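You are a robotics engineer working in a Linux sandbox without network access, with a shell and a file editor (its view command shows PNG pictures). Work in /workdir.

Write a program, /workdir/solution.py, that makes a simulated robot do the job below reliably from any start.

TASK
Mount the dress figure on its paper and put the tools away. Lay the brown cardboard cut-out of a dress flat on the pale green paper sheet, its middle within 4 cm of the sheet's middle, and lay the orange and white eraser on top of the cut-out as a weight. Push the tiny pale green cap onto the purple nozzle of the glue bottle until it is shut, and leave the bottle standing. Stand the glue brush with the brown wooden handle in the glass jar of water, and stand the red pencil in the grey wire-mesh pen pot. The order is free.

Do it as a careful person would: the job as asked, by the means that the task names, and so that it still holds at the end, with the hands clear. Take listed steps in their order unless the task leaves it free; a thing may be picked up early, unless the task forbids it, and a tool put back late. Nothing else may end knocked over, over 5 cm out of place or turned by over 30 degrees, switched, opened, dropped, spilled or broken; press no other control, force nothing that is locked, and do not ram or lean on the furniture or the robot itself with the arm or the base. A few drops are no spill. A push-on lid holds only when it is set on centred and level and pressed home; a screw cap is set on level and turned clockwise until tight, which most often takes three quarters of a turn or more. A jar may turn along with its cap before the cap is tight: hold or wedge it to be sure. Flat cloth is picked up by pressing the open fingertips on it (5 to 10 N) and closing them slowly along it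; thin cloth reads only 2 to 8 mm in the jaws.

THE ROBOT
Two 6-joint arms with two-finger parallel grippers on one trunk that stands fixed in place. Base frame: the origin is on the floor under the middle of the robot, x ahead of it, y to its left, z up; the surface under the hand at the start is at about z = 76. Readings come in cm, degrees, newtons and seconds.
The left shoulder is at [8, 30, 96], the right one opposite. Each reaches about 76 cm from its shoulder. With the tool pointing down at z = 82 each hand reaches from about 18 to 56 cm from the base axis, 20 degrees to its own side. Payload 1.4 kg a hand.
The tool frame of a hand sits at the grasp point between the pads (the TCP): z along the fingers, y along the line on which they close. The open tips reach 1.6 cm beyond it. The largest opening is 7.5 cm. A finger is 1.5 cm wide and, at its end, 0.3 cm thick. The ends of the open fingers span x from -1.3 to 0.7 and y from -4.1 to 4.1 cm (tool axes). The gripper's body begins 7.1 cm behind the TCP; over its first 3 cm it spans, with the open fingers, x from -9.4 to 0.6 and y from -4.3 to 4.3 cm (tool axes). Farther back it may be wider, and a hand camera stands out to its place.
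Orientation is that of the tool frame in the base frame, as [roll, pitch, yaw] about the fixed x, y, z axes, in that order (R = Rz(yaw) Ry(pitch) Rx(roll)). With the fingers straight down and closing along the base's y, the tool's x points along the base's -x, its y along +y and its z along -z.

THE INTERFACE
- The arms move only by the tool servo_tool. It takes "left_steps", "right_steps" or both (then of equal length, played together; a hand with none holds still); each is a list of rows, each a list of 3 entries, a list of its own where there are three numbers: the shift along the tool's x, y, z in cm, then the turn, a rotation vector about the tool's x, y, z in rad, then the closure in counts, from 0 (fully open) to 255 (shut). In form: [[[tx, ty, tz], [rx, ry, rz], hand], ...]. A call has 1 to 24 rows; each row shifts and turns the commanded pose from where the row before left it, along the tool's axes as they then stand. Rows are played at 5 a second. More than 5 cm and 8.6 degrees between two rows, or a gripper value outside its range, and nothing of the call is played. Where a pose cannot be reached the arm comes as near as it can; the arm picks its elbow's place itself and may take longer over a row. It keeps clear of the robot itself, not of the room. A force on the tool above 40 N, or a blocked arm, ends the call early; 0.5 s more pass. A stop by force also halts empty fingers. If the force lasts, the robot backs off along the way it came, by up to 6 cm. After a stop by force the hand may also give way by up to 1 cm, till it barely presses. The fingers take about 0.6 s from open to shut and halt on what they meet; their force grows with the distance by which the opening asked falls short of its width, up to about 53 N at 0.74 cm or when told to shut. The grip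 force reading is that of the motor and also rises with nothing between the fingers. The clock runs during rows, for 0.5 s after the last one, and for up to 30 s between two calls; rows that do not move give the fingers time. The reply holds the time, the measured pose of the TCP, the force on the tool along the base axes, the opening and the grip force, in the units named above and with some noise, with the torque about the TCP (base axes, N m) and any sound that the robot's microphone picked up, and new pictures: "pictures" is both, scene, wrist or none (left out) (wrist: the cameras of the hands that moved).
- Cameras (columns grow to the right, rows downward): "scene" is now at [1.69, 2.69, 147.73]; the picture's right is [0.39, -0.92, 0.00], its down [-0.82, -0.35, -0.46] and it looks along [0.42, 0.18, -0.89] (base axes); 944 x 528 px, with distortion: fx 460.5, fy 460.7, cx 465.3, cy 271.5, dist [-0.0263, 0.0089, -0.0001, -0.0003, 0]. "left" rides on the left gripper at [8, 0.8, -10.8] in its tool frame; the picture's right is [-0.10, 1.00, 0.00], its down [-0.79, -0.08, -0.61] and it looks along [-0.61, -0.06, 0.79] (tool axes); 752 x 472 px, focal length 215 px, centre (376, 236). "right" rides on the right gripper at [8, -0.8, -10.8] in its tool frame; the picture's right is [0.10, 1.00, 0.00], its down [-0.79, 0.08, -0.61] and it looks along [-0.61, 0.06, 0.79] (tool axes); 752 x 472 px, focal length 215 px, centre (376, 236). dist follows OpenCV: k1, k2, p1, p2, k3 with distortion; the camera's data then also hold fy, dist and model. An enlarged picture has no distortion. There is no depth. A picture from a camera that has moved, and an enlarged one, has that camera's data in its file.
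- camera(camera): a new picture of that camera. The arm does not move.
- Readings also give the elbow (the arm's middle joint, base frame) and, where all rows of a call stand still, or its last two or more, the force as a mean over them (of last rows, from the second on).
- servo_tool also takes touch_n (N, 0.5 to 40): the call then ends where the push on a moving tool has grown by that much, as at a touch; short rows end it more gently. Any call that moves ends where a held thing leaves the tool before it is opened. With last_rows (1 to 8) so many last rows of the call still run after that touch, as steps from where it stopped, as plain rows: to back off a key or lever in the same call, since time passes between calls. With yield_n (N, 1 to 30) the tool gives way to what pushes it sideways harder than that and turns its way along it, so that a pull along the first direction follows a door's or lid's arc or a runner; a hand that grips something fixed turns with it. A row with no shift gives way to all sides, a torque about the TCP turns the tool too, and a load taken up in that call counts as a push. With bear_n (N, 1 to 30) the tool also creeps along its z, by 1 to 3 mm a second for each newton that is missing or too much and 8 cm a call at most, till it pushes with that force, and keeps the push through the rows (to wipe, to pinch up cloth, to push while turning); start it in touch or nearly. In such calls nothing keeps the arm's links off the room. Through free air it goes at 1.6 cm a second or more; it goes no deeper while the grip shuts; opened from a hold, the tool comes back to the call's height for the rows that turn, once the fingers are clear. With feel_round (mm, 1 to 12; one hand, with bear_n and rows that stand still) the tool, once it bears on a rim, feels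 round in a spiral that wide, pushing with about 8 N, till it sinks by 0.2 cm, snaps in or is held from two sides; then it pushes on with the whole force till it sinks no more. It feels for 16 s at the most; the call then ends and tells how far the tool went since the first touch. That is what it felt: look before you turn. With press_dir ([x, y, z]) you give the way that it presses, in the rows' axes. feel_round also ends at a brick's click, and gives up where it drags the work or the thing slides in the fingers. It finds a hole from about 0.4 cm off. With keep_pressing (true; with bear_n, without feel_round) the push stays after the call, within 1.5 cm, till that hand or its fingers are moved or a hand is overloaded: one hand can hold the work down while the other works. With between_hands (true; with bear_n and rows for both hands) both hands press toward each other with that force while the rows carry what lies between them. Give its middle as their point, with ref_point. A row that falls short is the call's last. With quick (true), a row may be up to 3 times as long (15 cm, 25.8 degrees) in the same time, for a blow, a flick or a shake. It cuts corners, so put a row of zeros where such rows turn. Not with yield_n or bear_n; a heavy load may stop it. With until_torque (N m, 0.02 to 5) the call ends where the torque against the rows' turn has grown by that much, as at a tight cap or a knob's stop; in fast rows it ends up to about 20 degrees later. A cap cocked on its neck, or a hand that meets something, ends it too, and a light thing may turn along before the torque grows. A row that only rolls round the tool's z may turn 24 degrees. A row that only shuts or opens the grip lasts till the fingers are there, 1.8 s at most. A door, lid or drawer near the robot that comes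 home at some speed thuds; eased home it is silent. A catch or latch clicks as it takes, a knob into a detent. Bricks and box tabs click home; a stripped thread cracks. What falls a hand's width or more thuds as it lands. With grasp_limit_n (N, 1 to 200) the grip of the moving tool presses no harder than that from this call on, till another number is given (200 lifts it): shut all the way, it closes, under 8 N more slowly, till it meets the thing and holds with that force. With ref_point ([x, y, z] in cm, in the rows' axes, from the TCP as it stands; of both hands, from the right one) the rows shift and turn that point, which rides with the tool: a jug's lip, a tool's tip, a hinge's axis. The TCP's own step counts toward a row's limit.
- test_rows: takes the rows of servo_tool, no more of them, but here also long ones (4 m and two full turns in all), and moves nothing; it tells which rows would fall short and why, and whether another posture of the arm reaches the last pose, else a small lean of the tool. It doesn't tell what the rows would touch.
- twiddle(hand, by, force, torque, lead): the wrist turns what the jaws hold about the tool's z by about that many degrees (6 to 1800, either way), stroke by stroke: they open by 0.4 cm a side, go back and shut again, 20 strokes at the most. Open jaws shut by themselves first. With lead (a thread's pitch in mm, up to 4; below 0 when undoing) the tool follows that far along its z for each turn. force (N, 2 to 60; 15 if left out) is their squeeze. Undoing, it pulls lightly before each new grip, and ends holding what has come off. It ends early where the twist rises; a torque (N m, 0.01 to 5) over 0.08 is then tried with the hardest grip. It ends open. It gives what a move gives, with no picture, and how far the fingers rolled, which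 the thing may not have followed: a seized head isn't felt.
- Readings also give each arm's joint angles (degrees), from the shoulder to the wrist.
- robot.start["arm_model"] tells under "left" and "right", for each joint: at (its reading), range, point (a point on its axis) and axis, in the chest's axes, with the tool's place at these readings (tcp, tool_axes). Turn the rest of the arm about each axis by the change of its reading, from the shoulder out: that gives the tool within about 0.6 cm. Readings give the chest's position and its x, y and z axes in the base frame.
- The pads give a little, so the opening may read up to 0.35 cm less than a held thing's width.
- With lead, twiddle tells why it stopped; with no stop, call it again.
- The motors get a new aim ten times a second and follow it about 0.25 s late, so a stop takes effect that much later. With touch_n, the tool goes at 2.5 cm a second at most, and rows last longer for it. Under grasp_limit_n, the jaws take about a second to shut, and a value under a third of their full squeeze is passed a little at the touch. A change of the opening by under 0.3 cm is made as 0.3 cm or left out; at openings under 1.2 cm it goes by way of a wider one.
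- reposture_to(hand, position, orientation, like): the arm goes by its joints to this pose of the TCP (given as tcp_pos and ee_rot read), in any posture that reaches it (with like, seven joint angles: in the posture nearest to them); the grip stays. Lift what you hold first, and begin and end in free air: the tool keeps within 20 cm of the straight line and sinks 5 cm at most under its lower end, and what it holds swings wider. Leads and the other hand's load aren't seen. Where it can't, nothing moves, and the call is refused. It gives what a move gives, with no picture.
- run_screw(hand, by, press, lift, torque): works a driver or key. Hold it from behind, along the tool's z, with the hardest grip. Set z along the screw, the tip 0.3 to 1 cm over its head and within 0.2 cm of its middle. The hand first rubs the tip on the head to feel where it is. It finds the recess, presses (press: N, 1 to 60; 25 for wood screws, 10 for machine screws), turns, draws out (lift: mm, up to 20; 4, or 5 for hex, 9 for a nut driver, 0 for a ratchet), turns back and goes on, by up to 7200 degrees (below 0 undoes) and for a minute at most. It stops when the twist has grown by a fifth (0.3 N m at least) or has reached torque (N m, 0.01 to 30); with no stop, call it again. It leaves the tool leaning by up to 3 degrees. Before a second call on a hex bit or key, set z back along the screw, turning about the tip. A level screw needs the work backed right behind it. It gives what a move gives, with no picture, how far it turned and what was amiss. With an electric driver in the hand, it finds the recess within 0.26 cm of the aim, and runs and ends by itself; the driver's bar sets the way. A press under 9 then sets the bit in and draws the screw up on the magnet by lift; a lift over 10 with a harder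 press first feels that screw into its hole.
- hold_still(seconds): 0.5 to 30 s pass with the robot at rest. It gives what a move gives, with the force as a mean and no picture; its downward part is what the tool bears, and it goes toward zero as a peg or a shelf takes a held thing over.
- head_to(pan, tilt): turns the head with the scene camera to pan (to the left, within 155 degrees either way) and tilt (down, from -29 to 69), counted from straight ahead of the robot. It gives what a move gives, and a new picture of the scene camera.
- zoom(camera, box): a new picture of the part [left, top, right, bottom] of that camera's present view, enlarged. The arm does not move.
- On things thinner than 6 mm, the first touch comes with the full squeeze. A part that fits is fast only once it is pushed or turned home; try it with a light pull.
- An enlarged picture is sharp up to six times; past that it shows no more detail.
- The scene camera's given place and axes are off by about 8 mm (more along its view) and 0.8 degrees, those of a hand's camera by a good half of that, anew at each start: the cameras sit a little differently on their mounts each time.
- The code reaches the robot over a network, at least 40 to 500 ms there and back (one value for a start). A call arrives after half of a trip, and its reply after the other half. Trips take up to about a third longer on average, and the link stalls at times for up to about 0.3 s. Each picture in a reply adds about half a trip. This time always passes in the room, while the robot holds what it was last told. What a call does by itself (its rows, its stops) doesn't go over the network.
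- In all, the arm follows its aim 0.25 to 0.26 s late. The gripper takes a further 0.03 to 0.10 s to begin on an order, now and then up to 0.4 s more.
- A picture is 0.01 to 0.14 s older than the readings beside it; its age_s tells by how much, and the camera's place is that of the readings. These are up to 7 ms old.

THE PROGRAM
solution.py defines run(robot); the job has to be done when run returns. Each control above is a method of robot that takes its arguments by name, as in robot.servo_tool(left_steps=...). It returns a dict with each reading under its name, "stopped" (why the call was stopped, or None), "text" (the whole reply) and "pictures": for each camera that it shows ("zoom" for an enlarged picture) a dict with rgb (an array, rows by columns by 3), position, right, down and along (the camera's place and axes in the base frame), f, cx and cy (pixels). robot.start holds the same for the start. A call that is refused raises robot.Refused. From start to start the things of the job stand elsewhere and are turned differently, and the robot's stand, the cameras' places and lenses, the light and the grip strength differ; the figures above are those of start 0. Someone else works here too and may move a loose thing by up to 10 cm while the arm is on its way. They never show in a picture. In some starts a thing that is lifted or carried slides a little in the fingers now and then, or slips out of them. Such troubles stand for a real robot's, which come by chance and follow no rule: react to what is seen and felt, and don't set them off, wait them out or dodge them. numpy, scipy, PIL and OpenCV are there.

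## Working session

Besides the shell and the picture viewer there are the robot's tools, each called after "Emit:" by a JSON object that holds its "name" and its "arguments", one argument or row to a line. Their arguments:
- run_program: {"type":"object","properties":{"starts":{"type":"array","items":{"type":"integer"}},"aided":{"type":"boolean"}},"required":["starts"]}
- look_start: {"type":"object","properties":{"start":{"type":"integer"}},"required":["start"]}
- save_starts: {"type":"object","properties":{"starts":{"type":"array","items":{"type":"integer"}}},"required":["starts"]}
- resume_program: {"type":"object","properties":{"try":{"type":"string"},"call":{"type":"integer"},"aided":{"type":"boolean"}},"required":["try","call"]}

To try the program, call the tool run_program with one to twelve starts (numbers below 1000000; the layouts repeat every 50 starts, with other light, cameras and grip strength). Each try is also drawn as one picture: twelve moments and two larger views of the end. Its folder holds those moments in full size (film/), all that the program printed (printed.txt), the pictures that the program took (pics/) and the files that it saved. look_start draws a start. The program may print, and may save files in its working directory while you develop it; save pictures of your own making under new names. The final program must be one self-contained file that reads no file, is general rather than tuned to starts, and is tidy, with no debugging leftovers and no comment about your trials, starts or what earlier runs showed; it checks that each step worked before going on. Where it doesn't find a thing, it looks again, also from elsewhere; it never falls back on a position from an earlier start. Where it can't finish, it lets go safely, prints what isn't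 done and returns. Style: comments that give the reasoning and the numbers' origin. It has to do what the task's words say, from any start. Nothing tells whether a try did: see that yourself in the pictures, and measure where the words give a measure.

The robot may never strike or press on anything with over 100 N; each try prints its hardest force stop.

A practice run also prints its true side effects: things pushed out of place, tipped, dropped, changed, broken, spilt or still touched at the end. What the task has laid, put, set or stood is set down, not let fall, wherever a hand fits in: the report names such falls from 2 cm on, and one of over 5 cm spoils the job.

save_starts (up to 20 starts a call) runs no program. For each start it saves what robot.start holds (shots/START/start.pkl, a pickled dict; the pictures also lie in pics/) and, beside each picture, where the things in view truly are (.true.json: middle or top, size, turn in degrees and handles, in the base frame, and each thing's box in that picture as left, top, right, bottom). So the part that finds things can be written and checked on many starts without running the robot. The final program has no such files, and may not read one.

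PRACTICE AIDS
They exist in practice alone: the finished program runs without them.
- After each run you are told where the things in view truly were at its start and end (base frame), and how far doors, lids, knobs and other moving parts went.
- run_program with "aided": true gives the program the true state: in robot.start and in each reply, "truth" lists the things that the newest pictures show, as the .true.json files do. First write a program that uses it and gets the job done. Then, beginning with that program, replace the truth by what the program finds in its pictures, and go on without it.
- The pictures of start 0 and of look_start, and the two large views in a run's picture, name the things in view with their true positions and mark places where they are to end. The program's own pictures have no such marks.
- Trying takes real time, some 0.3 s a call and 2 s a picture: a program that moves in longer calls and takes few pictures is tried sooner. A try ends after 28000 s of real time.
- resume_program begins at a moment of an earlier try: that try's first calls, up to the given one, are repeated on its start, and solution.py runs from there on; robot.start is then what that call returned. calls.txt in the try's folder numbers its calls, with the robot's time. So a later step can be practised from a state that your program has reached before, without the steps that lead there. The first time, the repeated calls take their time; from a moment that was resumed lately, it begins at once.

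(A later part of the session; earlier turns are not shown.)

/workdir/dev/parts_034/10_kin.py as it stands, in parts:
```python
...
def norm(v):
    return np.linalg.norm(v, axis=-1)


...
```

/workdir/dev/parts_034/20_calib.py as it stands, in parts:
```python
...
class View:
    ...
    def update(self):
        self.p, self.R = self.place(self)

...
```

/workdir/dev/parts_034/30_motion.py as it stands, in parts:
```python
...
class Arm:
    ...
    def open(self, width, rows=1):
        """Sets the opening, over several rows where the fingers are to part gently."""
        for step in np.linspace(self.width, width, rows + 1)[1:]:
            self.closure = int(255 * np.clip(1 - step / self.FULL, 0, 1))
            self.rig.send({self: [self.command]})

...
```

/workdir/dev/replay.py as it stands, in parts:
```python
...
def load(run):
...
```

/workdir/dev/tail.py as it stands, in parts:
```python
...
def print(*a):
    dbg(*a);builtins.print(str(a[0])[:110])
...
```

Emit:
{"name": "run_program", "arguments": {
  "starts": [453,450,460,461,462,463,464,465,466,467],
  "aided": true
}}

```text
start 453: the program ran to its end; ended at 350 s after 182 calls; force stops 0; side effects: none; picture: runs/035_start453/film.png
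truly, at the start (base frame, cm): cardboard dress cut-out middle [48.1, -21.2, 76.2], turned 75.0 degrees; green paper sheet middle [24.0, -17.0, 76.2], its own corners [[13.1, -2.4, 76.1], [13.9, -32.0, 77.0], [34.9, -31.3, 77.4], [34.1, -1.9, 76.1]], 100% lying open; eraser middle [53.4, -13.1, 76.6], turned -179.0 degrees; glue bottle middle [25.7, 10.7, 82.4], turned -63.0 degrees; glue brush middle [22.4, 19.8, 76.6], turned 12.0 degrees; brush water jar middle [58.6, -0.2, 80.4], turned -27.0 degrees; pencil middle [46.5, 18.0, 76.4], turned -90.0 degrees; pen pot middle [48.1, -1.4, 80.9], turned 6.0 degrees; masking tape roll middle [55.0, 30.0, 76.9], turned -90.0 degrees; lake photo middle [46.5, 56.5, 76.1], its own corners [[41.3, 59.1, 76.0], [42.1, 52.7, 76.0], [51.7, 53.9, 76.0], [50.9, 60.3, 76.0]], 100% lying open; glue bottle cap middle [28.0, 5.0, 77.1], turned -90.0 degrees; cardboard strut middle [60.0, 51.0, 76.2], turned -102.0 degrees; cardboard base middle [24.9, 54.8, 76.5], turned 0.0 degrees; photo frame middle [67.6, 21.6, 76.5], turned -90.0 degrees; rolled paper rose middle [47.0, -58.5, 76.6], turned -90.0 degrees; rolled paper rose middle [53.5, -57.5, 76.6], turned -90.0 degrees
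truly, at the end (base frame, cm): cardboard dress cut-out middle [24.7, -16.1, 76.2], turned 153.0 degrees; green paper sheet middle [24.0, -16.9, 76.1], its own corners [[13.1, -2.4, 76.1], [13.9, -31.9, 77.0], [34.9, -31.2, 77.4], [34.1, -1.8, 76.2]], 100% lying open; eraser middle [24.5, -16.9, 76.9], turned -102.0 degrees; glue bottle middle [25.7, 10.7, 82.4], turned -63.0 degrees; glue brush middle [59.5, -2.0, 84.3], turned 115.0 degrees; brush water jar middle [58.6, -0.2, 80.4], turned -27.0 degrees; pencil middle [47.3, -2.8, 83.5], turned 79.0 degrees; pen pot middle [48.1, -1.4, 80.9], turned 6.0 degrees; cardboard base middle [24.9, 54.8, 76.5], turned 0.0 degrees; lake photo middle [46.5, 56.5, 76.1], its own corners [[41.3, 59.1, 76.0], [42.1, 52.7, 76.0], [51.7, 53.9, 76.0], [50.9, 60.3, 76.0]], 100% lying open; rolled paper rose middle [47.0, -58.5, 76.6], turned -90.0 degrees; poppies photo middle [47.5, 66.0, 76.2], its own corners [[43.2, 69.9, 76.0], [42.2, 63.6, 76.0], [51.8, 62.1, 76.0], [52.8, 68.4, 76.0]], 100% lying open; rolled paper rose middle [51.5, -62.5, 76.6], turned -90.0 degrees
truly, parts that move: printer power key slides from 0 (shut) to 2 (open) mm: -0 at the start, -0 to -0 on the way, -0 at the end; printer print key slides from 0 (shut) to 2 (open) mm: -0 at the start, -0 to -0 on the way, -0 at the end; glue gun stand turns from 0 (shut) to 95 (open) degrees: 0.2 at the start, 0.2 to 0.2 on the way, 0.2 at the end; glue gun switch slides from 0 (shut) to 7 (open) mm: 0 at the start, 0 to 0 on the way, 0 at the end; printer lid turns from 0 (shut) to 105 (open) degrees: -0 at the start, -0 to -0 on the way, -0 at the end
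Looking again: the brush is not to be seen from above
Done: all five steps are checked.

start 450: the program ran to its end; ended at 381 s after 193 calls; force stops 0; side effects: none; picture: runs/035_start450/film.png
truly, at the start (base frame, cm): cardboard dress cut-out middle [57.0, -18.0, 76.2], turned -42.0 degrees; green paper sheet middle [34.0, -7.0, 76.2], its own corners [[23.1, 7.6, 76.1], [23.9, -22.0, 77.0], [44.9, -21.3, 77.4], [44.1, 8.1, 76.1]], 100% lying open; eraser middle [65.8, 2.2, 76.6], turned 81.0 degrees; glue bottle middle [48.0, 12.3, 82.4], turned 113.0 degrees; glue brush middle [31.8, 39.0, 76.6], turned -95.0 degrees; brush water jar middle [58.0, -1.2, 80.4], turned -158.0 degrees; pencil middle [46.6, 33.0, 76.4], turned 107.0 degrees; pen pot middle [68.1, 15.4, 80.9], turned 11.0 degrees; glue bottle cap middle [38.0, 15.0, 77.1], turned -90.0 degrees; rolled paper rose middle [57.0, -48.5, 76.6], turned -90.0 degrees; masking tape roll middle [65.0, 40.0, 76.9], turned -90.0 degrees; rolled paper rose middle [61.5, -52.5, 76.6], turned -90.0 degrees; cardboard base middle [34.9, 64.8, 76.5], turned 0.0 degrees; wooden star middle [71.0, -47.2, 76.2], turned -80.0 degrees; photo frame middle [77.6, 31.6, 76.5], turned -90.0 degrees; lake photo middle [56.5, 66.5, 76.1], its own corners [[51.3, 69.1, 76.0], [52.1, 62.7, 76.0], [61.7, 63.9, 76.0], [60.9, 70.3, 76.0]], 100% lying open
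truly, at the end (base frame, cm): cardboard dress cut-out middle [34.0, -7.3, 76.2], turned -60.0 degrees; green paper sheet middle [34.0, -7.0, 76.1], its own corners [[23.1, 7.6, 76.1], [23.9, -22.0, 77.0], [44.9, -21.3, 77.4], [44.1, 8.1, 76.1]], 100% lying open; eraser middle [34.4, -8.5, 76.9], turned -44.0 degrees; glue bottle middle [48.0, 12.3, 82.4], turned 113.0 degrees; glue brush middle [58.4, -3.2, 84.3], turned 109.0 degrees; brush water jar middle [58.0, -1.2, 80.4], turned -158.0 degrees; pencil middle [69.5, 14.8, 83.5], turned 154.0 degrees; pen pot middle [68.1, 15.4, 80.9], turned 11.0 degrees; cardboard base middle [34.9, 64.8, 76.5], turned 0.0 degrees
truly, parts that move: glue gun stand turns from 0 (shut) to 95 (open) degrees: 0.2 at the start, 0.2 to 0.2 on the way, 0.2 at the end; glue gun trigger slides from 0 (shut) to 11 (open) mm: -0 at the start, -0 to -0 on the way, -0 at the end; glue gun switch slides from 0 (shut) to 7 (open) mm: 0 at the start, 0 to 0 on the way, 0 at the end; glue stick in the gun slides from 0 (shut) to 52 (open) mm: 0 at the start, 0 to 0 on the way, 0 at the end; printer print key slides from 0 (shut) to 2 (open) mm: -0 at the start, -0 to -0 on the way, -0 at the end; printer power key slides from 0 (shut) to 2 (open) mm: -0 at the start, -0 to -0 on the way, -0 at the end; printer lid turns from 0 (shut) to 105 (open) degrees: -0 at the start, -0 to -0 on the way, -0 at the end
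Done: all five steps are checked.

start 460: the program ran to its end; ended at 391 s after 197 calls; force stops 0; side effects: none; picture: runs/035_start460/film.png
truly, at the start (base frame, cm): cardboard dress cut-out middle [40.0, -20.0, 76.2], turned 0.0 degrees; green paper sheet middle [24.0, -17.0, 76.2], its own corners [[13.1, -2.4, 76.1], [13.9, -32.0, 77.0], [34.9, -31.3, 77.4], [34.1, -1.9, 76.1]], 100% lying open; eraser middle [50.6, -19.6, 76.6], turned 9.0 degrees; glue bottle middle [38.3, -6.5, 82.4], turned 143.0 degrees; glue brush middle [40.3, 37.1, 76.6], turned 24.0 degrees; brush water jar middle [55.6, -9.4, 80.4], turned -11.0 degrees; pencil middle [25.5, 15.0, 76.4], turned 148.0 degrees; pen pot middle [46.8, 11.3, 80.9], turned -100.0 degrees; masking tape roll middle [55.0, 30.0, 76.9], turned -90.0 degrees; glue bottle cap middle [28.0, 5.0, 77.1], turned -90.0 degrees; lake photo middle [46.5, 56.5, 76.1], its own corners [[41.3, 59.1, 76.0], [42.1, 52.7, 76.0], [51.7, 53.9, 76.0], [50.9, 60.3, 76.0]], 100% lying open; cardboard strut middle [60.0, 51.0, 76.2], turned -102.0 degrees; cardboard base middle [24.9, 54.8, 76.5], turned 0.0 degrees; photo frame middle [67.6, 21.6, 76.5], turned -90.0 degrees; rolled paper rose middle [47.0, -58.5, 76.6], turned -90.0 degrees; rolled paper rose middle [53.5, -57.5, 76.6], turned -90.0 degrees
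truly, at the end (base frame, cm): cardboard dress cut-out middle [24.4, -17.2, 76.2], turned 159.0 degrees; green paper sheet middle [24.0, -17.0, 76.1], its own corners [[13.1, -2.4, 76.1], [13.9, -32.0, 77.1], [34.9, -31.3, 77.4], [34.1, -1.9, 76.2]], 100% lying open; eraser middle [25.3, -15.5, 77.0], turned 53.0 degrees; glue bottle middle [38.3, -6.5, 82.4], turned 143.0 degrees; glue brush middle [56.6, -11.2, 84.3], turned 121.0 degrees; brush water jar middle [55.6, -9.4, 80.4], turned -11.0 degrees; pencil middle [47.3, 12.7, 83.5], turned -108.0 degrees; pen pot middle [46.8, 11.3, 80.9], turned -100.0 degrees; cardboard base middle [24.9, 54.8, 76.5], turned 0.0 degrees; lake photo middle [46.5, 56.5, 76.1], its own corners [[41.3, 59.1, 76.0], [42.1, 52.7, 76.0], [51.7, 53.9, 76.0], [50.9, 60.3, 76.0]], 100% lying open; rolled paper rose middle [47.0, -58.5, 76.6], turned -90.0 degrees; poppies photo middle [47.5, 66.0, 76.2], its own corners [[43.2, 69.9, 76.0], [42.2, 63.6, 76.0], [51.8, 62.1, 76.0], [52.8, 68.4, 76.0]], 100% lying open; rolled paper rose middle [51.5, -62.5, 76.6], turned -90.0 degrees
truly, parts that move: printer power key slides from 0 (shut) to 2 (open) mm: -0 at the start, -0 to -0 on the way, -0 at the end; printer print key slides from 0 (shut) to 2 (open) mm: -0 at the start, -0 to -0 on the way, -0 at the end; glue gun stand turns from 0 (shut) to 95 (open) degrees: 0.2 at the start, 0.2 to 0.2 on the way, 0.2 at the end; glue stick in the gun slides from 0 (shut) to 52 (open) mm: 0 at the start, 0 to 0 on the way, 0 at the end; glue gun switch slides from 0 (shut) to 7 (open) mm: 0 at the start, 0 to 0 on the way, 0 at the end
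Looking again: the jaws did not close on the cut-out
Done: all five steps are checked.

start 461: the program ran to its end; ended at 300 s after 162 calls; force stops 0; side effects: none; picture: runs/035_start461/film.png
truly, at the start (base frame, cm): cardboard dress cut-out middle [44.8, -28.8, 76.2], turned 8.0 degrees; green paper sheet middle [29.0, -17.0, 76.2], its own corners [[18.1, -2.4, 76.1], [18.9, -32.0, 77.0], [39.9, -31.3, 77.4], [39.1, -1.9, 76.1]], 100% lying open; eraser middle [45.1, -11.5, 76.6], turned 31.0 degrees; glue bottle middle [46.9, -5.5, 82.4], turned -174.0 degrees; glue brush middle [31.0, 26.9, 76.6], turned 154.0 degrees; brush water jar middle [62.8, -7.3, 80.4], turned -169.0 degrees; pencil middle [52.5, 18.1, 76.4], turned -156.0 degrees; pen pot middle [60.2, 4.5, 80.9], turned -58.0 degrees; masking tape roll middle [60.0, 30.0, 76.9], turned -90.0 degrees; glue bottle cap middle [33.0, 5.0, 77.1], turned -90.0 degrees; cardboard base middle [29.9, 54.8, 76.5], turned 0.0 degrees; lake photo middle [51.5, 56.5, 76.1], its own corners [[46.3, 59.1, 76.0], [47.1, 52.7, 76.0], [56.7, 53.9, 76.0], [55.9, 60.3, 76.0]], 100% lying open; rolled paper rose middle [52.0, -58.5, 76.6], turned -90.0 degrees; cardboard strut middle [65.0, 51.0, 76.2], turned -102.0 degrees; rolled paper rose middle [58.5, -57.5, 76.6], turned -90.0 degrees; photo frame middle [72.6, 21.6, 76.5], turned -90.0 degrees
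truly, at the end (base frame, cm): cardboard dress cut-out middle [29.1, -17.0, 76.2], turned -89.0 degrees; green paper sheet middle [29.0, -17.0, 76.1], its own corners [[18.1, -2.5, 76.1], [18.9, -32.0, 77.0], [39.9, -31.3, 77.4], [39.1, -1.9, 76.1]], 100% lying open; eraser middle [27.1, -18.1, 76.9], turned -146.0 degrees; glue bottle middle [46.9, -5.5, 82.4], turned -174.0 degrees; glue brush middle [64.8, -7.0, 84.3], turned -167.0 degrees; brush water jar middle [62.8, -7.3, 80.4], turned -169.0 degrees; pencil middle [60.1, 2.9, 83.5], turned 99.0 degrees; pen pot middle [60.2, 4.5, 80.9], turned -58.0 degrees; cardboard base middle [29.9, 54.8, 76.5], turned 0.0 degrees; lake photo middle [51.5, 56.5, 76.1], its own corners [[46.3, 59.1, 76.0], [47.1, 52.7, 76.0], [56.7, 53.9, 76.0], [55.9, 60.3, 76.0]], 100% lying open; rolled paper rose middle [52.0, -58.5, 76.6], turned -90.0 degrees; poppies photo middle [52.5, 66.0, 76.2], its own corners [[48.2, 69.9, 76.0], [47.2, 63.6, 76.0], [56.8, 62.1, 76.0], [57.8, 68.4, 76.0]], 100% lying open
truly, parts that move: printer power key slides from 0 (shut) to 2 (open) mm: -0 at the start, -0 to -0 on the way, -0 at the end; printer print key slides from 0 (shut) to 2 (open) mm: -0 at the start, -0 to -0 on the way, -0 at the end; printer lid turns from 0 (shut) to 105 (open) degrees: -0 at the start, -0 to -0 on the way, -0 at the end
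Done: all five steps are checked.

start 462: the program ran to its end; ended at 331 s after 170 calls; force stops 0; side effects: none; picture: runs/035_start462/film.png
truly, at the start (base frame, cm): cardboard dress cut-out middle [52.6, -26.5, 76.2], turned 3.0 degrees; green paper sheet middle [34.0, -17.0, 76.2], its own corners [[23.1, -2.4, 76.1], [23.9, -32.0, 77.0], [44.9, -31.3, 77.4], [44.1, -1.9, 76.1]], 100% lying open; eraser middle [61.9, -21.3, 76.6], turned 126.0 degrees; glue bottle middle [32.2, 7.9, 82.4], turned 126.0 degrees; glue brush middle [54.4, 35.0, 76.6], turned 71.0 degrees; brush water jar middle [56.7, 1.3, 80.4], turned 100.0 degrees; pencil middle [38.4, 22.2, 76.4], turned 46.0 degrees; pen pot middle [69.1, 0.5, 80.9], turned -68.0 degrees; glue bottle cap middle [38.0, 5.0, 77.1], turned -90.0 degrees; cardboard base middle [34.9, 54.8, 76.5], turned 0.0 degrees; masking tape roll middle [65.0, 30.0, 76.9], turned -90.0 degrees; lake photo middle [56.5, 56.5, 76.1], its own corners [[51.3, 59.1, 76.0], [52.1, 52.7, 76.0], [61.7, 53.9, 76.0], [60.9, 60.3, 76.0]], 100% lying open; rolled paper rose middle [57.0, -58.5, 76.6], turned -90.0 degrees; rolled paper rose middle [63.5, -57.5, 76.6], turned -90.0 degrees; cardboard strut middle [70.0, 51.0, 76.2], turned -102.0 degrees; rolled paper rose middle [61.5, -62.5, 76.6], turned -90.0 degrees
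truly, at the end (base frame, cm): cardboard dress cut-out middle [34.1, -16.6, 76.2], turned -78.0 degrees; green paper sheet middle [34.1, -17.0, 76.1], its own corners [[23.0, -2.6, 76.1], [24.2, -32.1, 77.0], [45.2, -31.2, 77.4], [44.0, -1.8, 76.1]], 100% lying open; eraser middle [34.4, -17.3, 76.9], turned -13.0 degrees; glue bottle middle [32.1, 7.8, 82.4], turned 126.0 degrees; glue brush middle [57.6, -0.5, 84.3], turned 115.0 degrees; brush water jar middle [56.7, 1.3, 80.4], turned 100.0 degrees; pencil middle [68.8, 3.1, 84.5], turned 80.0 degrees; pen pot middle [69.1, 0.5, 80.9], turned -68.0 degrees; cardboard base middle [34.9, 54.8, 76.5], turned 0.0 degrees
truly, parts that move: glue gun stand turns from 0 (shut) to 95 (open) degrees: 0.2 at the start, 0.2 to 0.2 on the way, 0.2 at the end; printer print key slides from 0 (shut) to 2 (open) mm: -0 at the start, -0 to -0 on the way, -0 at the end; printer power key slides from 0 (shut) to 2 (open) mm: -0 at the start, -0 to -0 on the way, -0 at the end; printer lid turns from 0 (shut) to 105 (open) degrees: -0 at the start, -0 to -0 on the way, -0 at the end
Done: all five steps are checked.

start 463: the program ran to its end; ended at 297 s after 159 calls; force stops 0; side effects: none; picture: runs/035_start463/film.png
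truly, at the start (base frame, cm): cardboard dress cut-out middle [52.1, -25.3, 76.2], turned -92.0 degrees; green paper sheet middle [29.0, -12.0, 76.2], its own corners [[18.1, 2.6, 76.1], [18.9, -27.0, 77.0], [39.9, -26.3, 77.4], [39.1, 3.1, 76.1]], 100% lying open; eraser middle [59.9, -5.7, 76.6], turned -130.0 degrees; glue bottle middle [41.4, 11.1, 82.4], turned -81.0 degrees; glue brush middle [45.2, 39.6, 76.6], turned -105.0 degrees; brush water jar middle [48.9, -1.2, 80.4], turned -44.0 degrees; pencil middle [30.3, 19.9, 76.4], turned -124.0 degrees; pen pot middle [52.0, 18.0, 80.9], turned -95.0 degrees; masking tape roll middle [60.0, 35.0, 76.9], turned -90.0 degrees; glue bottle cap middle [33.0, 10.0, 77.1], turned -90.0 degrees; rolled paper rose middle [52.0, -53.5, 76.6], turned -90.0 degrees; rolled paper rose middle [58.5, -52.5, 76.6], turned -90.0 degrees; cardboard base middle [29.9, 59.8, 76.5], turned 0.0 degrees; rolled paper rose middle [56.5, -57.5, 76.6], turned -90.0 degrees; photo frame middle [72.6, 26.6, 76.5], turned -90.0 degrees; lake photo middle [51.5, 61.5, 76.1], its own corners [[46.3, 64.1, 76.0], [47.1, 57.7, 76.0], [56.7, 58.9, 76.0], [55.9, 65.3, 76.0]], 100% lying open
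truly, at the end (base frame, cm): cardboard dress cut-out middle [29.2, -11.6, 76.2], turned -143.0 degrees; green paper sheet middle [29.0, -11.9, 76.1], its own corners [[18.0, 2.6, 76.2], [19.0, -27.0, 77.0], [39.9, -26.2, 77.4], [39.0, 3.2, 76.1]], 100% lying open; eraser middle [29.4, -12.1, 76.9], turned -47.0 degrees; glue bottle middle [41.3, 11.1, 82.4], turned -82.0 degrees; glue brush middle [50.4, -2.6, 84.3], turned 138.0 degrees; brush water jar middle [48.9, -1.2, 80.4], turned -44.0 degrees; pencil middle [52.5, 16.5, 83.5], turned 100.0 degrees; pen pot middle [52.0, 18.0, 80.9], turned -95.0 degrees; cardboard base middle [29.9, 59.8, 76.5], turned 0.0 degrees; lake photo middle [51.5, 61.5, 76.1], its own corners [[46.3, 64.1, 76.0], [47.1, 57.7, 76.0], [56.7, 58.9, 76.0], [55.9, 65.3, 76.0]], 100% lying open; rolled paper rose middle [52.0, -53.5, 76.6], turned -90.0 degrees
truly, parts that move: glue gun switch slides from 0 (shut) to 7 (open) mm: 0 at the start, 0 to 0 on the way, 0 at the end; glue gun stand turns from 0 (shut) to 95 (open) degrees: 0.2 at the start, 0.2 to 0.2 on the way, 0.2 at the end; printer print key slides from 0 (shut) to 2 (open) mm: -0 at the start, -0 to -0 on the way, -0 at the end; printer power key slides from 0 (shut) to 2 (open) mm: -0 at the start, -0 to -0 on the way, -0 at the end
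Looking again: the pencil is not to be seen from above
Done: all five steps are checked.

start 464: the program ran to its end; ended at 311 s after 161 calls; force stops 0; side effects: none; picture: runs/035_start464/film.png
truly, at the start (base frame, cm): cardboard dress cut-out middle [56.6, -26.8, 76.2], turned -51.0 degrees; green paper sheet middle [34.0, -12.0, 76.2], its own corners [[23.1, 2.6, 76.1], [23.9, -27.0, 77.0], [44.9, -26.3, 77.4], [44.1, 3.1, 76.1]], 100% lying open; eraser middle [66.7, -11.0, 76.6], turned 1.0 degrees; glue bottle middle [48.0, -1.1, 82.4], turned -132.0 degrees; glue brush middle [33.4, 29.4, 76.6], turned 158.0 degrees; brush water jar middle [53.3, 8.2, 80.4], turned 119.0 degrees; pencil middle [36.7, 16.2, 76.4], turned 0.0 degrees; pen pot middle [55.4, 20.0, 80.9], turned 63.0 degrees; glue bottle cap middle [38.0, 10.0, 77.1], turned -90.0 degrees; masking tape roll middle [65.0, 35.0, 76.9], turned -90.0 degrees; rolled paper rose middle [57.0, -53.5, 76.6], turned -90.0 degrees; cardboard base middle [34.9, 59.8, 76.5], turned 0.0 degrees; rolled paper rose middle [63.5, -52.5, 76.6], turned -90.0 degrees; rolled paper rose middle [61.5, -57.5, 76.6], turned -90.0 degrees; lake photo middle [56.5, 61.5, 76.1], its own corners [[51.3, 64.1, 76.0], [52.1, 57.7, 76.0], [61.7, 58.9, 76.0], [60.9, 65.3, 76.0]], 100% lying open; photo frame middle [77.6, 26.6, 76.5], turned -90.0 degrees
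truly, at the end (base frame, cm): cardboard dress cut-out middle [33.2, -12.5, 76.2], turned -49.0 degrees; green paper sheet middle [33.4, -11.8, 76.1], its own corners [[22.3, 2.6, 76.1], [23.5, -26.9, 77.0], [44.5, -25.9, 77.4], [43.3, 3.5, 76.1]], 100% lying open; eraser middle [32.3, -12.5, 76.9], turned 101.0 degrees; glue bottle middle [48.0, -1.1, 82.4], turned -132.0 degrees; glue brush middle [54.4, 6.5, 84.3], turned 131.0 degrees; brush water jar middle [53.3, 8.2, 80.4], turned 119.0 degrees; pencil middle [56.1, 18.5, 83.5], turned 127.0 degrees; pen pot middle [55.4, 20.0, 80.9], turned 63.0 degrees; cardboard base middle [34.9, 59.8, 76.5], turned 0.0 degrees
truly, parts that move: glue gun switch slides from 0 (shut) to 7 (open) mm: 0 at the start, 0 to 0 on the way, 0 at the end; glue gun stand turns from 0 (shut) to 95 (open) degrees: 0.2 at the start, 0.2 to 0.2 on the way, 0.2 at the end; printer print key slides from 0 (shut) to 2 (open) mm: -0 at the start, -0 to -0 on the way, -0 at the end; printer power key slides from 0 (shut) to 2 (open) mm: -0 at the start, -0 to -0 on the way, -0 at the end
Done: all five steps are checked.

start 465: the program ran to its end; ended at 348 s after 188 calls; force stops 0; side effects: none; picture: runs/035_start465/film.png
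truly, at the start (base frame, cm): cardboard dress cut-out middle [50.1, -22.0, 76.2], turned 29.0 degrees; green paper sheet middle [29.0, -12.0, 76.2], its own corners [[18.1, 2.6, 76.1], [18.9, -27.0, 77.0], [39.9, -26.3, 77.4], [39.1, 3.1, 76.1]], 100% lying open; eraser middle [58.1, -6.3, 76.6], turned -65.0 degrees; glue bottle middle [43.0, -3.0, 82.4], turned 149.0 degrees; glue brush middle [32.7, 43.8, 76.6], turned -12.0 degrees; brush water jar middle [65.2, -1.9, 80.4], turned -87.0 degrees; pencil middle [49.8, 15.1, 76.4], turned -141.0 degrees; pen pot middle [66.8, 8.9, 80.9], turned 105.0 degrees; masking tape roll middle [60.0, 35.0, 76.9], turned -90.0 degrees; glue bottle cap middle [33.0, 10.0, 77.1], turned -90.0 degrees; rolled paper rose middle [52.0, -53.5, 76.6], turned -90.0 degrees; rolled paper rose middle [58.5, -52.5, 76.6], turned -90.0 degrees; cardboard base middle [29.9, 59.8, 76.5], turned 0.0 degrees; rolled paper rose middle [56.5, -57.5, 76.6], turned -90.0 degrees; photo frame middle [72.6, 26.6, 76.5], turned -90.0 degrees; lake photo middle [51.5, 61.5, 76.1], its own corners [[46.3, 64.1, 76.0], [47.1, 57.7, 76.0], [56.7, 58.9, 76.0], [55.9, 65.3, 76.0]], 100% lying open
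truly, at the end (base frame, cm): cardboard dress cut-out middle [29.2, -11.9, 76.2], turned 140.0 degrees; green paper sheet middle [29.0, -12.0, 76.1], its own corners [[18.1, 2.6, 76.1], [18.9, -27.0, 77.0], [39.9, -26.3, 77.4], [39.1, 3.1, 76.2]], 100% lying open; eraser middle [30.6, -11.6, 76.9], turned -11.0 degrees; glue bottle middle [43.0, -3.0, 82.4], turned 150.0 degrees; glue brush middle [67.0, -3.2, 84.6], turned 144.0 degrees; brush water jar middle [65.2, -1.9, 80.4], turned -87.0 degrees; pencil middle [67.9, 7.7, 83.5], turned -46.0 degrees; pen pot middle [66.8, 8.9, 80.9], turned 105.0 degrees; cardboard base middle [29.9, 59.8, 76.5], turned 0.0 degrees; lake photo middle [51.5, 61.5, 76.1], its own corners [[46.3, 64.1, 76.0], [47.1, 57.7, 76.0], [56.7, 58.9, 76.0], [55.9, 65.3, 76.0]], 100% lying open; rolled paper rose middle [52.0, -53.5, 76.6], turned -90.0 degrees
truly, parts that move: glue gun stand turns from 0 (shut) to 95 (open) degrees: 0.2 at the start, 0.2 to 0.2 on the way, 0.2 at the end; printer print key slides from 0 (shut) to 2 (open) mm: -0 at the start, -0 to -0 on the way, -0 at the end; printer power key slides from 0 (shut) to 2 (open) mm: -0 at the start, -0 to -0 on the way, -0 at the end; printer lid turns from 0 (shut) to 105 (open) degrees: -0 at the start, -0 to -0 on the way, -0 at the end; glue stick in the gun slides from 0 (shut) to 52 (open) mm: 0 at the start, 0 to 0 on the way, 0 at the end; glue gun trigger slides from 0 (shut) to 11 (open) mm: -0 at the start, -0 to -0 on the way, -0 at the end
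Looking again: the brush is not to be seen from above
Done: all five steps are checked.

start 466: the program ran to its end; ended at 380 s after 187 calls; force stops 0; side effects: none; picture: runs/035_start466/film.png
truly, at the start (base frame, cm): cardboard dress cut-out middle [42.4, -20.1, 76.2], turned -7.0 degrees; green paper sheet middle [24.0, -12.0, 76.2], its own corners [[13.1, 2.6, 76.1], [13.9, -27.0, 77.0], [34.9, -26.3, 77.4], [34.1, 3.1, 76.1]], 100% lying open; eraser middle [51.3, -12.9, 76.6], turned -89.0 degrees; glue bottle middle [44.5, -1.6, 82.4], turned 63.0 degrees; glue brush middle [22.9, 20.9, 76.6], turned 42.0 degrees; brush water jar middle [57.9, -0.8, 80.4], turned 125.0 degrees; pencil middle [42.1, 24.5, 76.4], turned -159.0 degrees; pen pot middle [56.9, 11.6, 80.9], turned 44.0 degrees; masking tape roll middle [55.0, 35.0, 76.9], turned -90.0 degrees; glue bottle cap middle [28.0, 10.0, 77.1], turned -90.0 degrees; rolled paper rose middle [47.0, -53.5, 76.6], turned -90.0 degrees; rolled paper rose middle [53.5, -52.5, 76.6], turned -90.0 degrees; photo frame middle [67.6, 26.6, 76.5], turned -90.0 degrees; rolled paper rose middle [51.5, -57.5, 76.6], turned -90.0 degrees; wooden star middle [61.0, -52.2, 76.2], turned -80.0 degrees; ruler middle [71.5, -35.0, 76.1], turned -91.0 degrees
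truly, at the end (base frame, cm): cardboard dress cut-out middle [23.9, -12.4, 76.2], turned -21.0 degrees; green paper sheet middle [24.0, -12.0, 76.1], its own corners [[13.1, 2.6, 76.1], [13.9, -26.9, 77.0], [34.9, -26.3, 77.4], [34.1, 3.1, 76.2]], 100% lying open; eraser middle [23.7, -11.3, 76.9], turned 87.0 degrees; glue bottle middle [44.5, -1.6, 82.4], turned 64.0 degrees; glue brush middle [59.2, -2.4, 84.3], turned 131.0 degrees; brush water jar middle [57.9, -0.8, 80.4], turned 125.0 degrees; pencil middle [57.0, 10.1, 83.5], turned 99.0 degrees; pen pot middle [56.9, 11.6, 80.9], turned 44.0 degrees; cardboard base middle [24.9, 59.8, 76.5], turned 0.0 degrees; lake photo middle [46.5, 61.5, 76.1], its own corners [[41.3, 64.1, 76.0], [42.1, 57.7, 76.0], [51.7, 58.9, 76.0], [50.9, 65.3, 76.0]], 100% lying open; rolled paper rose middle [47.0, -53.5, 76.6], turned -90.0 degrees; poppies photo middle [47.5, 71.0, 76.2], its own corners [[43.2, 74.9, 76.0], [42.2, 68.6, 76.0], [51.8, 67.1, 76.0], [52.8, 73.4, 76.0]], 100% lying open; rolled paper rose middle [51.5, -57.5, 76.6], turned -90.0 degrees
truly, parts that move: glue gun stand turns from 0 (shut) to 95 (open) degrees: 0.2 at the start, 0.2 to 0.2 on the way, 0.2 at the end; printer power key slides from 0 (shut) to 2 (open) mm: -0 at the start, -0 to -0 on the way, -0 at the end; printer print key slides from 0 (shut) to 2 (open) mm: -0 at the start, -0 to -0 on the way, -0 at the end; glue stick in the gun slides from 0 (shut) to 52 (open) mm: 0 at the start, 0 to 0 on the way, 0 at the end; printer lid turns from 0 (shut) to 105 (open) degrees: -0 at the start, -0 to -0 on the way, -0 at the end
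Looking again: the eraser is not to be seen from above
Done: all five steps are checked.

start 467: the program ran to its end; ended at 274 s after 145 calls; force stops 0; side effects: none; picture: runs/035_start467/film.png
truly, at the start (base frame, cm): cardboard dress cut-out middle [47.3, -25.2, 76.2], turned 126.0 degrees; green paper sheet middle [24.0, -12.0, 76.2], its own corners [[13.1, 2.6, 76.1], [13.9, -27.0, 77.0], [34.9, -26.3, 77.4], [34.1, 3.1, 76.1]], 100% lying open; eraser middle [52.5, -13.4, 76.6], turned 37.0 degrees; glue bottle middle [44.0, 7.6, 82.4], turned 173.0 degrees; glue brush middle [25.3, 30.0, 76.6], turned 118.0 degrees; brush water jar middle [42.2, -8.2, 80.4], turned -68.0 degrees; pencil middle [40.6, 21.5, 76.4], turned 22.0 degrees; pen pot middle [56.6, 2.3, 80.9], turned -9.0 degrees; masking tape roll middle [55.0, 35.0, 76.9], turned -90.0 degrees; glue bottle cap middle [28.0, 10.0, 77.1], turned -90.0 degrees; rolled paper rose middle [47.0, -53.5, 76.6], turned -90.0 degrees; rolled paper rose middle [53.5, -52.5, 76.6], turned -90.0 degrees; photo frame middle [67.6, 26.6, 76.5], turned -90.0 degrees; rolled paper rose middle [51.5, -57.5, 76.6], turned -90.0 degrees; wooden star middle [61.0, -52.2, 76.2], turned -80.0 degrees; lake photo middle [46.5, 61.5, 76.1], its own corners [[41.3, 64.1, 76.0], [42.1, 57.7, 76.0], [51.7, 58.9, 76.0], [50.9, 65.3, 76.0]], 100% lying open
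truly, at the end (base frame, cm): cardboard dress cut-out middle [24.2, -12.0, 76.2], turned 160.0 degrees; green paper sheet middle [24.0, -11.6, 76.1], its own corners [[13.0, 2.8, 76.1], [14.0, -26.7, 77.1], [35.0, -25.9, 77.4], [34.0, 3.5, 76.2]], 100% lying open; eraser middle [24.5, -10.2, 76.9], turned 72.0 degrees; glue bottle middle [44.0, 7.6, 82.4], turned 173.0 degrees; glue brush middle [44.2, -8.8, 84.4], turned 163.0 degrees; brush water jar middle [42.2, -8.2, 80.4], turned -68.0 degrees; pencil middle [56.9, 0.7, 83.6], turned -76.0 degrees; pen pot middle [56.6, 2.3, 80.9], turned -9.0 degrees; cardboard base middle [24.9, 59.8, 76.5], turned 0.0 degrees; lake photo middle [46.5, 61.5, 76.1], its own corners [[41.3, 64.1, 76.0], [42.1, 57.7, 76.0], [51.7, 58.9, 76.0], [50.9, 65.3, 76.0]], 100% lying open; rolled paper rose middle [47.0, -53.5, 76.6], turned -90.0 degrees; poppies photo middle [47.5, 71.0, 76.2], its own corners [[43.2, 74.9, 76.0], [42.2, 68.6, 76.0], [51.8, 67.1, 76.0], [52.8, 73.4, 76.0]], 100% lying open; rolled paper rose middle [51.5, -57.5, 76.6], turned -90.0 degrees
truly, parts that move: printer power key slides from 0 (shut) to 2 (open) mm: -0 at the start, -0 to -0 on the way, -0 at the end; glue gun stand turns from 0 (shut) to 95 (open) degrees: 0.2 at the start, 0.2 to 0.2 on the way, 0.2 at the end; printer print key slides from 0 (shut) to 2 (open) mm: -0 at the start, -0 to -0 on the way, -0 at the end; glue stick in the gun slides from 0 (shut) to 52 (open) mm: 0 at the start, 0 to 0 on the way, 0 at the end
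Done: all five steps are checked.
```

```bash
cd /workdir; python3 dev/judge.py 035; cat dev/paper.py | head -30; python3 dev/paper.py 035; grep -h "over cut-out\|over eraser" runs/035_start462/debug.txt | cut -c1-200; grep -n "pencil" runs/035_start462/debug.txt | cut -c1-220
```

```text
035_start450 fig 0.3 t0 er [-0.3 -1.2] y-74 m1.6 t0 snap True pencil z[76.2, 90.8] brush z[76.2, 92.4] {} F20 []
035_start453 fig 1.1 t0 er [0.8 0.2] y15 m2.3 t0 snap True pencil z[76.2, 90.8] brush z[76.2, 92.4] {} F18 []
035_start460 fig 0.4 t0 er [-1.9  0.2] y-16 m3.0 t0 snap True pencil z[76.2, 90.8] brush z[76.2, 92.4] {} F18 []
035_start461 fig 0.1 t0 er [-2.  -1.1] y33 m2.2 t0 snap True pencil z[76.3, 90.7] brush z[76.2, 92.4] {} F19 []
035_start462 fig 0.4 t0 er [ 0.1 -0.7] y-25 m2.0 t0 snap True pencil z[76.4, 92.6] brush z[76.2, 92.5] {} F18 []
035_start463 fig 0.4 t0 er [ 0.5 -0.1] y6 m2.4 t0 snap True pencil z[76.2, 90.8] brush z[76.2, 92.4] {} F18 []
035_start464 fig 0.7 t0 er [-0.7  0.6] y60 m2.4 t0 snap True pencil z[76.2, 90.8] brush z[76.2, 92.4] {'sheet': 0.6} F17 []
035_start465 fig 0.2 t0 er [-1.1  0.9] y-61 m2.3 t0 snap True pencil z[76.3, 90.8] brush z[76.2, 93.1] {} F16 []
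035_start466 fig 0.4 t0 er [1.  0.6] y18 m1.8 t0 snap True pencil z[76.2, 90.8] brush z[76.2, 92.4] {} F18 []
035_start467 fig 0.4 t0 er [-1.8 -0.3] y2 m2.9 t0 snap True pencil z[76.3, 90.9] brush z[76.1, 92.7] {} F17 []
import pickle,glob,sys,numpy as np
for run in [r for a in sys.argv[1:] for r in sorted(glob.glob(f'/workdir/runs/{a}*'))]:
    try: log=pickle.load(open(run+'/log.pkl','rb'))
    except Exception: continue
    last=None;o=[];zmax=0
    for i,(n,k,r) in enumerate(log):
        s=[t for t in r.get('truth',[]) if t['name']=='green paper sheet']
        if not s: continue
        z=np.sort(np.array(s[0]['corners'])[:,2]);c=np.array(s[0]['centre'])
        if last is not None:
            d=np.abs(z-last[0]).max();m=np.linalg.norm(c[:2]-last[1][:2])
            if d>.45 or m>.45: o.append(f'{i}:z{d:.1f},m{m:.1f}')
        last=z,c
    if o: print(run[14:],*o[:9],'end',last[0].max())
035_start464 31:z0.0,m0.8 end 77.4
32 over cut-out r tilt0 w3.07 bel [ 34.01 -16.71  79.93] true ([33.6, -17.3, 80.0], -90.0, 1) tgt (array([ 34.06, -16.81,  76.  ]), ([34.0, -17.0, 76.2], None, None))
54 over eraser r tilt14 w2.26 bel [ 33.26 -17.07  80.71] true ([34.2, -17.7, 80.9], -16.0, 1) tgt (array([ 33.84, -16.81,  76.05]), ([33.9, -17.2, 76.3], -90.0, 1))
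7:21    spot pencil 11 True 0.99/0.95 [38.75 22.88 76.4 ] ([38.4, 22.2, 76.4], 46.0, 0)
37:88  plan StandIn pencil 0.7 left
38:91    spot pencil hand True 1.00/0.92 [38.69 22.94 76.4 ] ([38.4, 22.2, 76.4], 46.0, 0)
39:91   measure pencil True
40:97 lifted pencil l tilt10 w0.57 bel [38.52 22.86 80.63] true ([38.3, 22.3, 80.5], 46.0, 21) tgt (array([69.12,  0.67, 76.  ]), ([69.1, 0.5, 80.9], -68.0, 0))
41:104   noslid pencil obsc 0.00 [0.37 0.28 0.78] None
44:105 over pencil l tilt81 w0.57 bel [69.87  1.68 97.58] true ([69.5, 1.4, 96.8], 50.0, 85) tgt (array([69.12,  0.67, 76.  ]), ([69.1, 0.5, 80.9], -68.0, 0))
47:114   noslid pencil obsc 0.00 [0.41 0.44 0.65] None
48:120    spot pencil 1 False 0.42/0.25 [69.05  3.47 84.61] ([68.8, 3.1, 84.5], 80.0, 92)
49:138    spot pencil 11 True 0.77/0.61 [69.13  3.58 84.7 ] ([68.8, 3.1, 84.5], 80.0, 92)
```

View /workdir/runs/035_start462/film.png

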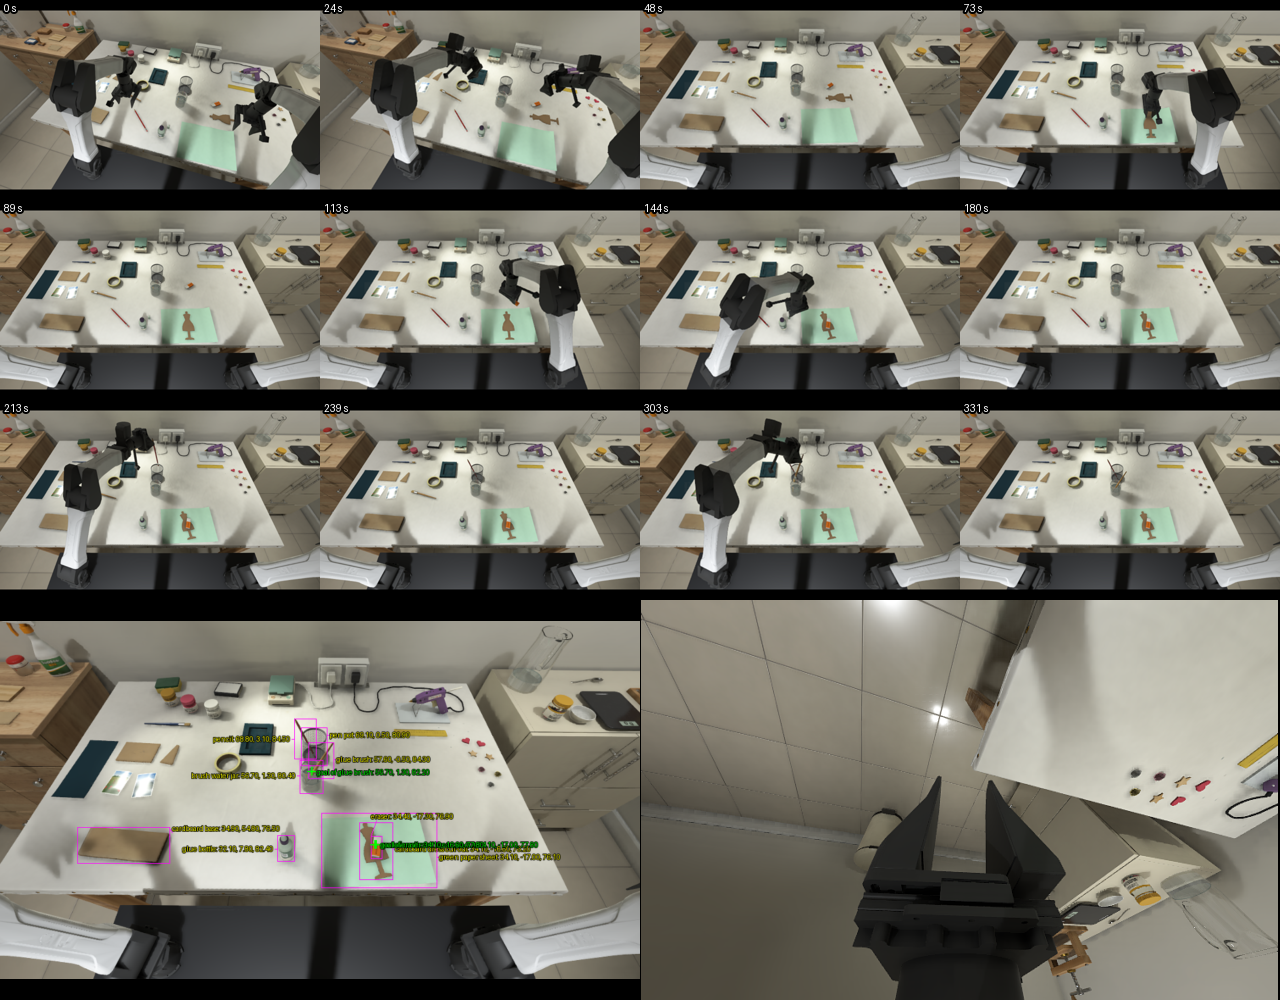

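```bash
cd /workdir; cat dev/calls.py; python3 dev/calls.py runs/035_start462 53 64 eraser cut-out 2>&1 | cut -c1-250
```

```text
import pickle,sys,numpy as np,glob
run=glob.glob(f'/workdir/runs/{sys.argv[1]}*')[0];log=pickle.load(open(run+'/log.pkl','rb'));a,b=int(sys.argv[2]),int(sys.argv[3]);nm=sys.argv[4:] 
for i in range(a,min(b+1,len(log))):
    n,k,r=log[i]
    if 'clock' not in r: print(i,n);continue
    s='left' if 'left_steps' in k or k.get('camera')=='left' else 'right'
    t=[(x['centre'],x.get('yaw'),x.get('tilt')) for x in r.get('truth',[]) if any(m==x['name'][-len(m):] for m in nm)]
    print(i,n[:5],s[0],len(k.get(s+'_steps',[])),r['clock'],r[s+'_tcp_pos'],r[s+'_ee_rot'],'F',r[s+'_wrist_force'],'w',r[s+'_width'],r[s+'_gripper_force'],t,(r.get('stopped') or '')[:40],r.get('heard',''))
Traceback (most recent call last):
  File "/workdir/dev/calls.py", line 2, in <module>
    run=glob.glob(f'/workdir/runs/{sys.argv[1]}*')[0];log=pickle.load(open(run+'/log.pkl','rb'));a,b=int(sys.argv[2]),int(sys.argv[3]);nm=sys.argv[4:]
        ~~~~~~~~~~~~~~~~~~~~~~~~~~~~~~~~~~~~~~~~~~^^^
IndexError: list index out of range
```

```bash
cd /workdir; python3 dev/calls.py 035_start462 53 66 eraser cut-out 2>&1 | cut -c1-250
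```

```text
53 servo r 3 118.9 [33.61, -17.13, 82.24] [-168.4, -8.2, 166.8] F [0.4, -0.2, 0.1] w 2.26 11.3 [([33.9, -17.2, 76.3], -90.0, 1), ([34.2, -17.7, 80.9], -16.0, 1)]  
54 camera
55 servo r 5 121.0 [33.19, -16.86, 79.19] [-168.5, -8.5, 166.5] F [-1.0, -0.7, 1.2] w 2.26 11.4 [([33.9, -17.2, 76.3], -90.0, 1), ([33.8, -17.5, 77.9], -16.0, 1)]  
56 servo r 4 122.6 [33.42, -16.87, 78.75] [-168.4, -8.0, 166.1] F [-2.4, 0.0, 0.8] w 2.26 12.0 [([33.9, -17.2, 76.3], -90.0, 1), ([34.0, -17.4, 77.5], -16.0, 2)]  
57 camera
58 servo r 1 124.1 [33.45, -16.88, 78.71] [-168.4, -8.1, 166.0] F [-2.5, -0.2, 0.6] w 2.96 0.0 [([34.1, -16.6, 76.2], -78.0, 0), ([34.4, -17.3, 76.9], -13.0, 0)]  
59 servo r 1 125.2 [33.51, -16.87, 78.69] [-168.5, -8.0, 166.0] F [-0.5, 0.0, -0.5] w 3.67 0.0 [([34.1, -16.6, 76.2], -78.0, 0), ([34.4, -17.3, 76.9], -13.0, 0)]  
60 servo r 7 127.4 [33.47, -16.81, 79.23] [-168.3, -8.4, 166.3] F [-0.2, -0.8, -0.6] w 3.67 0.1 [([34.1, -16.6, 76.2], -78.0, 0), ([34.4, -17.3, 76.9], -13.0, 0)]  
61 servo r 5 129.1 [33.47, -16.84, 82.58] [-168.2, -8.6, 166.4] F [0.1, 0.1, -1.6] w 3.67 0.0 [([34.1, -16.6, 76.2], -78.0, 0), ([34.4, -17.3, 76.9], -13.0, 0)]  
62 servo r 21 134.3 [14.02, -59.95, 99.2] [179.8, 0.3, 104.9] F [0.3, -0.1, -2.5] w 3.67 0.0 [([34.1, -16.6, 76.2], -78.0, 0), ([34.4, -17.3, 76.9], -13.0, 0)]  
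63 camera
64 servo l 1 136.3 [13.89, 59.53, 99.25] [-179.8, -0.3, -104.7] F [0.4, -1.5, -1.1] w 3.59 0.0 [([34.1, -16.6, 76.2], -78.0, 0), ([34.4, -17.3, 76.9], -13.0, 0)]  
65 servo l 14 140.2 [42.67, 32.6, 95.55] [-178.1, -1.1, 165.0] F [-8.3, 0.3, -2.8] w 3.59 0.1 [([34.1, -16.6, 76.2], -78.0, 0), ([34.4, -17.3, 76.9], -13.0, 0)]  
66 servo l 13 143.6 [37.88, 5.63, 82.86] [-177.1, -1.1, 112.9] F [0.2, 0.5, 2.2] w 3.59 0.1 [([34.1, -16.6, 76.2], -78.0, 0), ([34.4, -17.3, 76.9], -13.0, 0)]  
```

```bash
cd /workdir; cat > dev/falls.py <<'E'
import pickle,glob,sys,numpy as np
for run in [r for a in sys.argv[1:] for r in sorted(glob.glob(f'/workdir/runs/{a}*'))]:
    log=pickle.load(open(run+'/log.pkl','rb'));prev={};cl={};out=[]
    for i,(n,k,r) in enumerate(log):
        T={t['name']:t for t in r.get('truth',[])}
        for s in('left','right'):
            if s+'_steps' in k:
                c=k[s+'_steps'][-1][2]
                if cl.get(s)==255 and c<255:
                    for nm in('cardboard dress cut-out','eraser'):
                        if nm in T and nm in prev and np.linalg.norm(np.array(T[nm]['centre'])-r[s+'_tcp_pos'])<(8 if nm!='eraser' else 4):
                            a,b=prev[nm],T[nm];out.append(f"{i}:{nm[-3:]} dz{a['centre'][2]-b['centre'][2]:.1f} dxy{np.linalg.norm(np.subtract(a['centre'],b['centre'])[:2]):.1f} dyaw{b['yaw']-a['yaw']:.0f} t{a['tilt']}")
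                cl[s]=c
        prev.update(T)
    print(run[14:],' | '.join(out))
E
python3 dev/falls.py 035
```

```text
035_start450 35:out dz0.2 dxy0.0 dyaw0 t1 | 99:out dz0.1 dxy0.0 dyaw-1 t0 | 99:ser dz0.6 dxy0.0 dyaw0 t10
035_start453 35:out dz0.1 dxy0.0 dyaw0 t1 | 55:out dz0.1 dxy0.9 dyaw3 t1 | 55:ser dz0.5 dxy0.7 dyaw-1 t1
035_start460 29:out dz0.0 dxy0.0 dyaw0 t0 | 53:out dz0.2 dxy0.0 dyaw0 t1 | 76:out dz0.1 dxy0.0 dyaw0 t1 | 76:ser dz0.7 dxy0.0 dyaw-1 t0
035_start461 37:out dz0.2 dxy0.0 dyaw0 t0 | 66:out dz0.1 dxy0.1 dyaw1 t1 | 66:ser dz0.4 dxy0.1 dyaw1 t2
035_start462 36:out dz0.3 dxy0.0 dyaw0 t1 | 58:out dz0.1 dxy0.6 dyaw12 t1 | 58:ser dz0.6 dxy0.4 dyaw3 t2
035_start463 36:out dz0.0 dxy0.0 dyaw0 t1 | 59:out dz0.1 dxy0.4 dyaw8 t1 | 59:ser dz0.4 dxy0.3 dyaw4 t0
035_start464 40:out dz-0.1 dxy0.0 dyaw1 t0 | 61:out dz0.0 dxy0.0 dyaw0 t1 | 61:ser dz0.2 dxy0.1 dyaw0 t4
035_start465 36:out dz0.1 dxy0.0 dyaw0 t1 | 60:out dz0.1 dxy0.0 dyaw0 t0 | 60:ser dz0.2 dxy0.0 dyaw0 t0
035_start466 36:out dz0.2 dxy0.0 dyaw0 t0 | 69:out dz0.1 dxy0.1 dyaw-1 t1 | 69:ser dz0.5 dxy0.8 dyaw3 t1
035_start467 35:out dz0.1 dxy0.0 dyaw-1 t1 | 56:out dz0.1 dxy0.1 dyaw0 t0 | 56:ser dz0.2 dxy0.1 dyaw1 t1
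```

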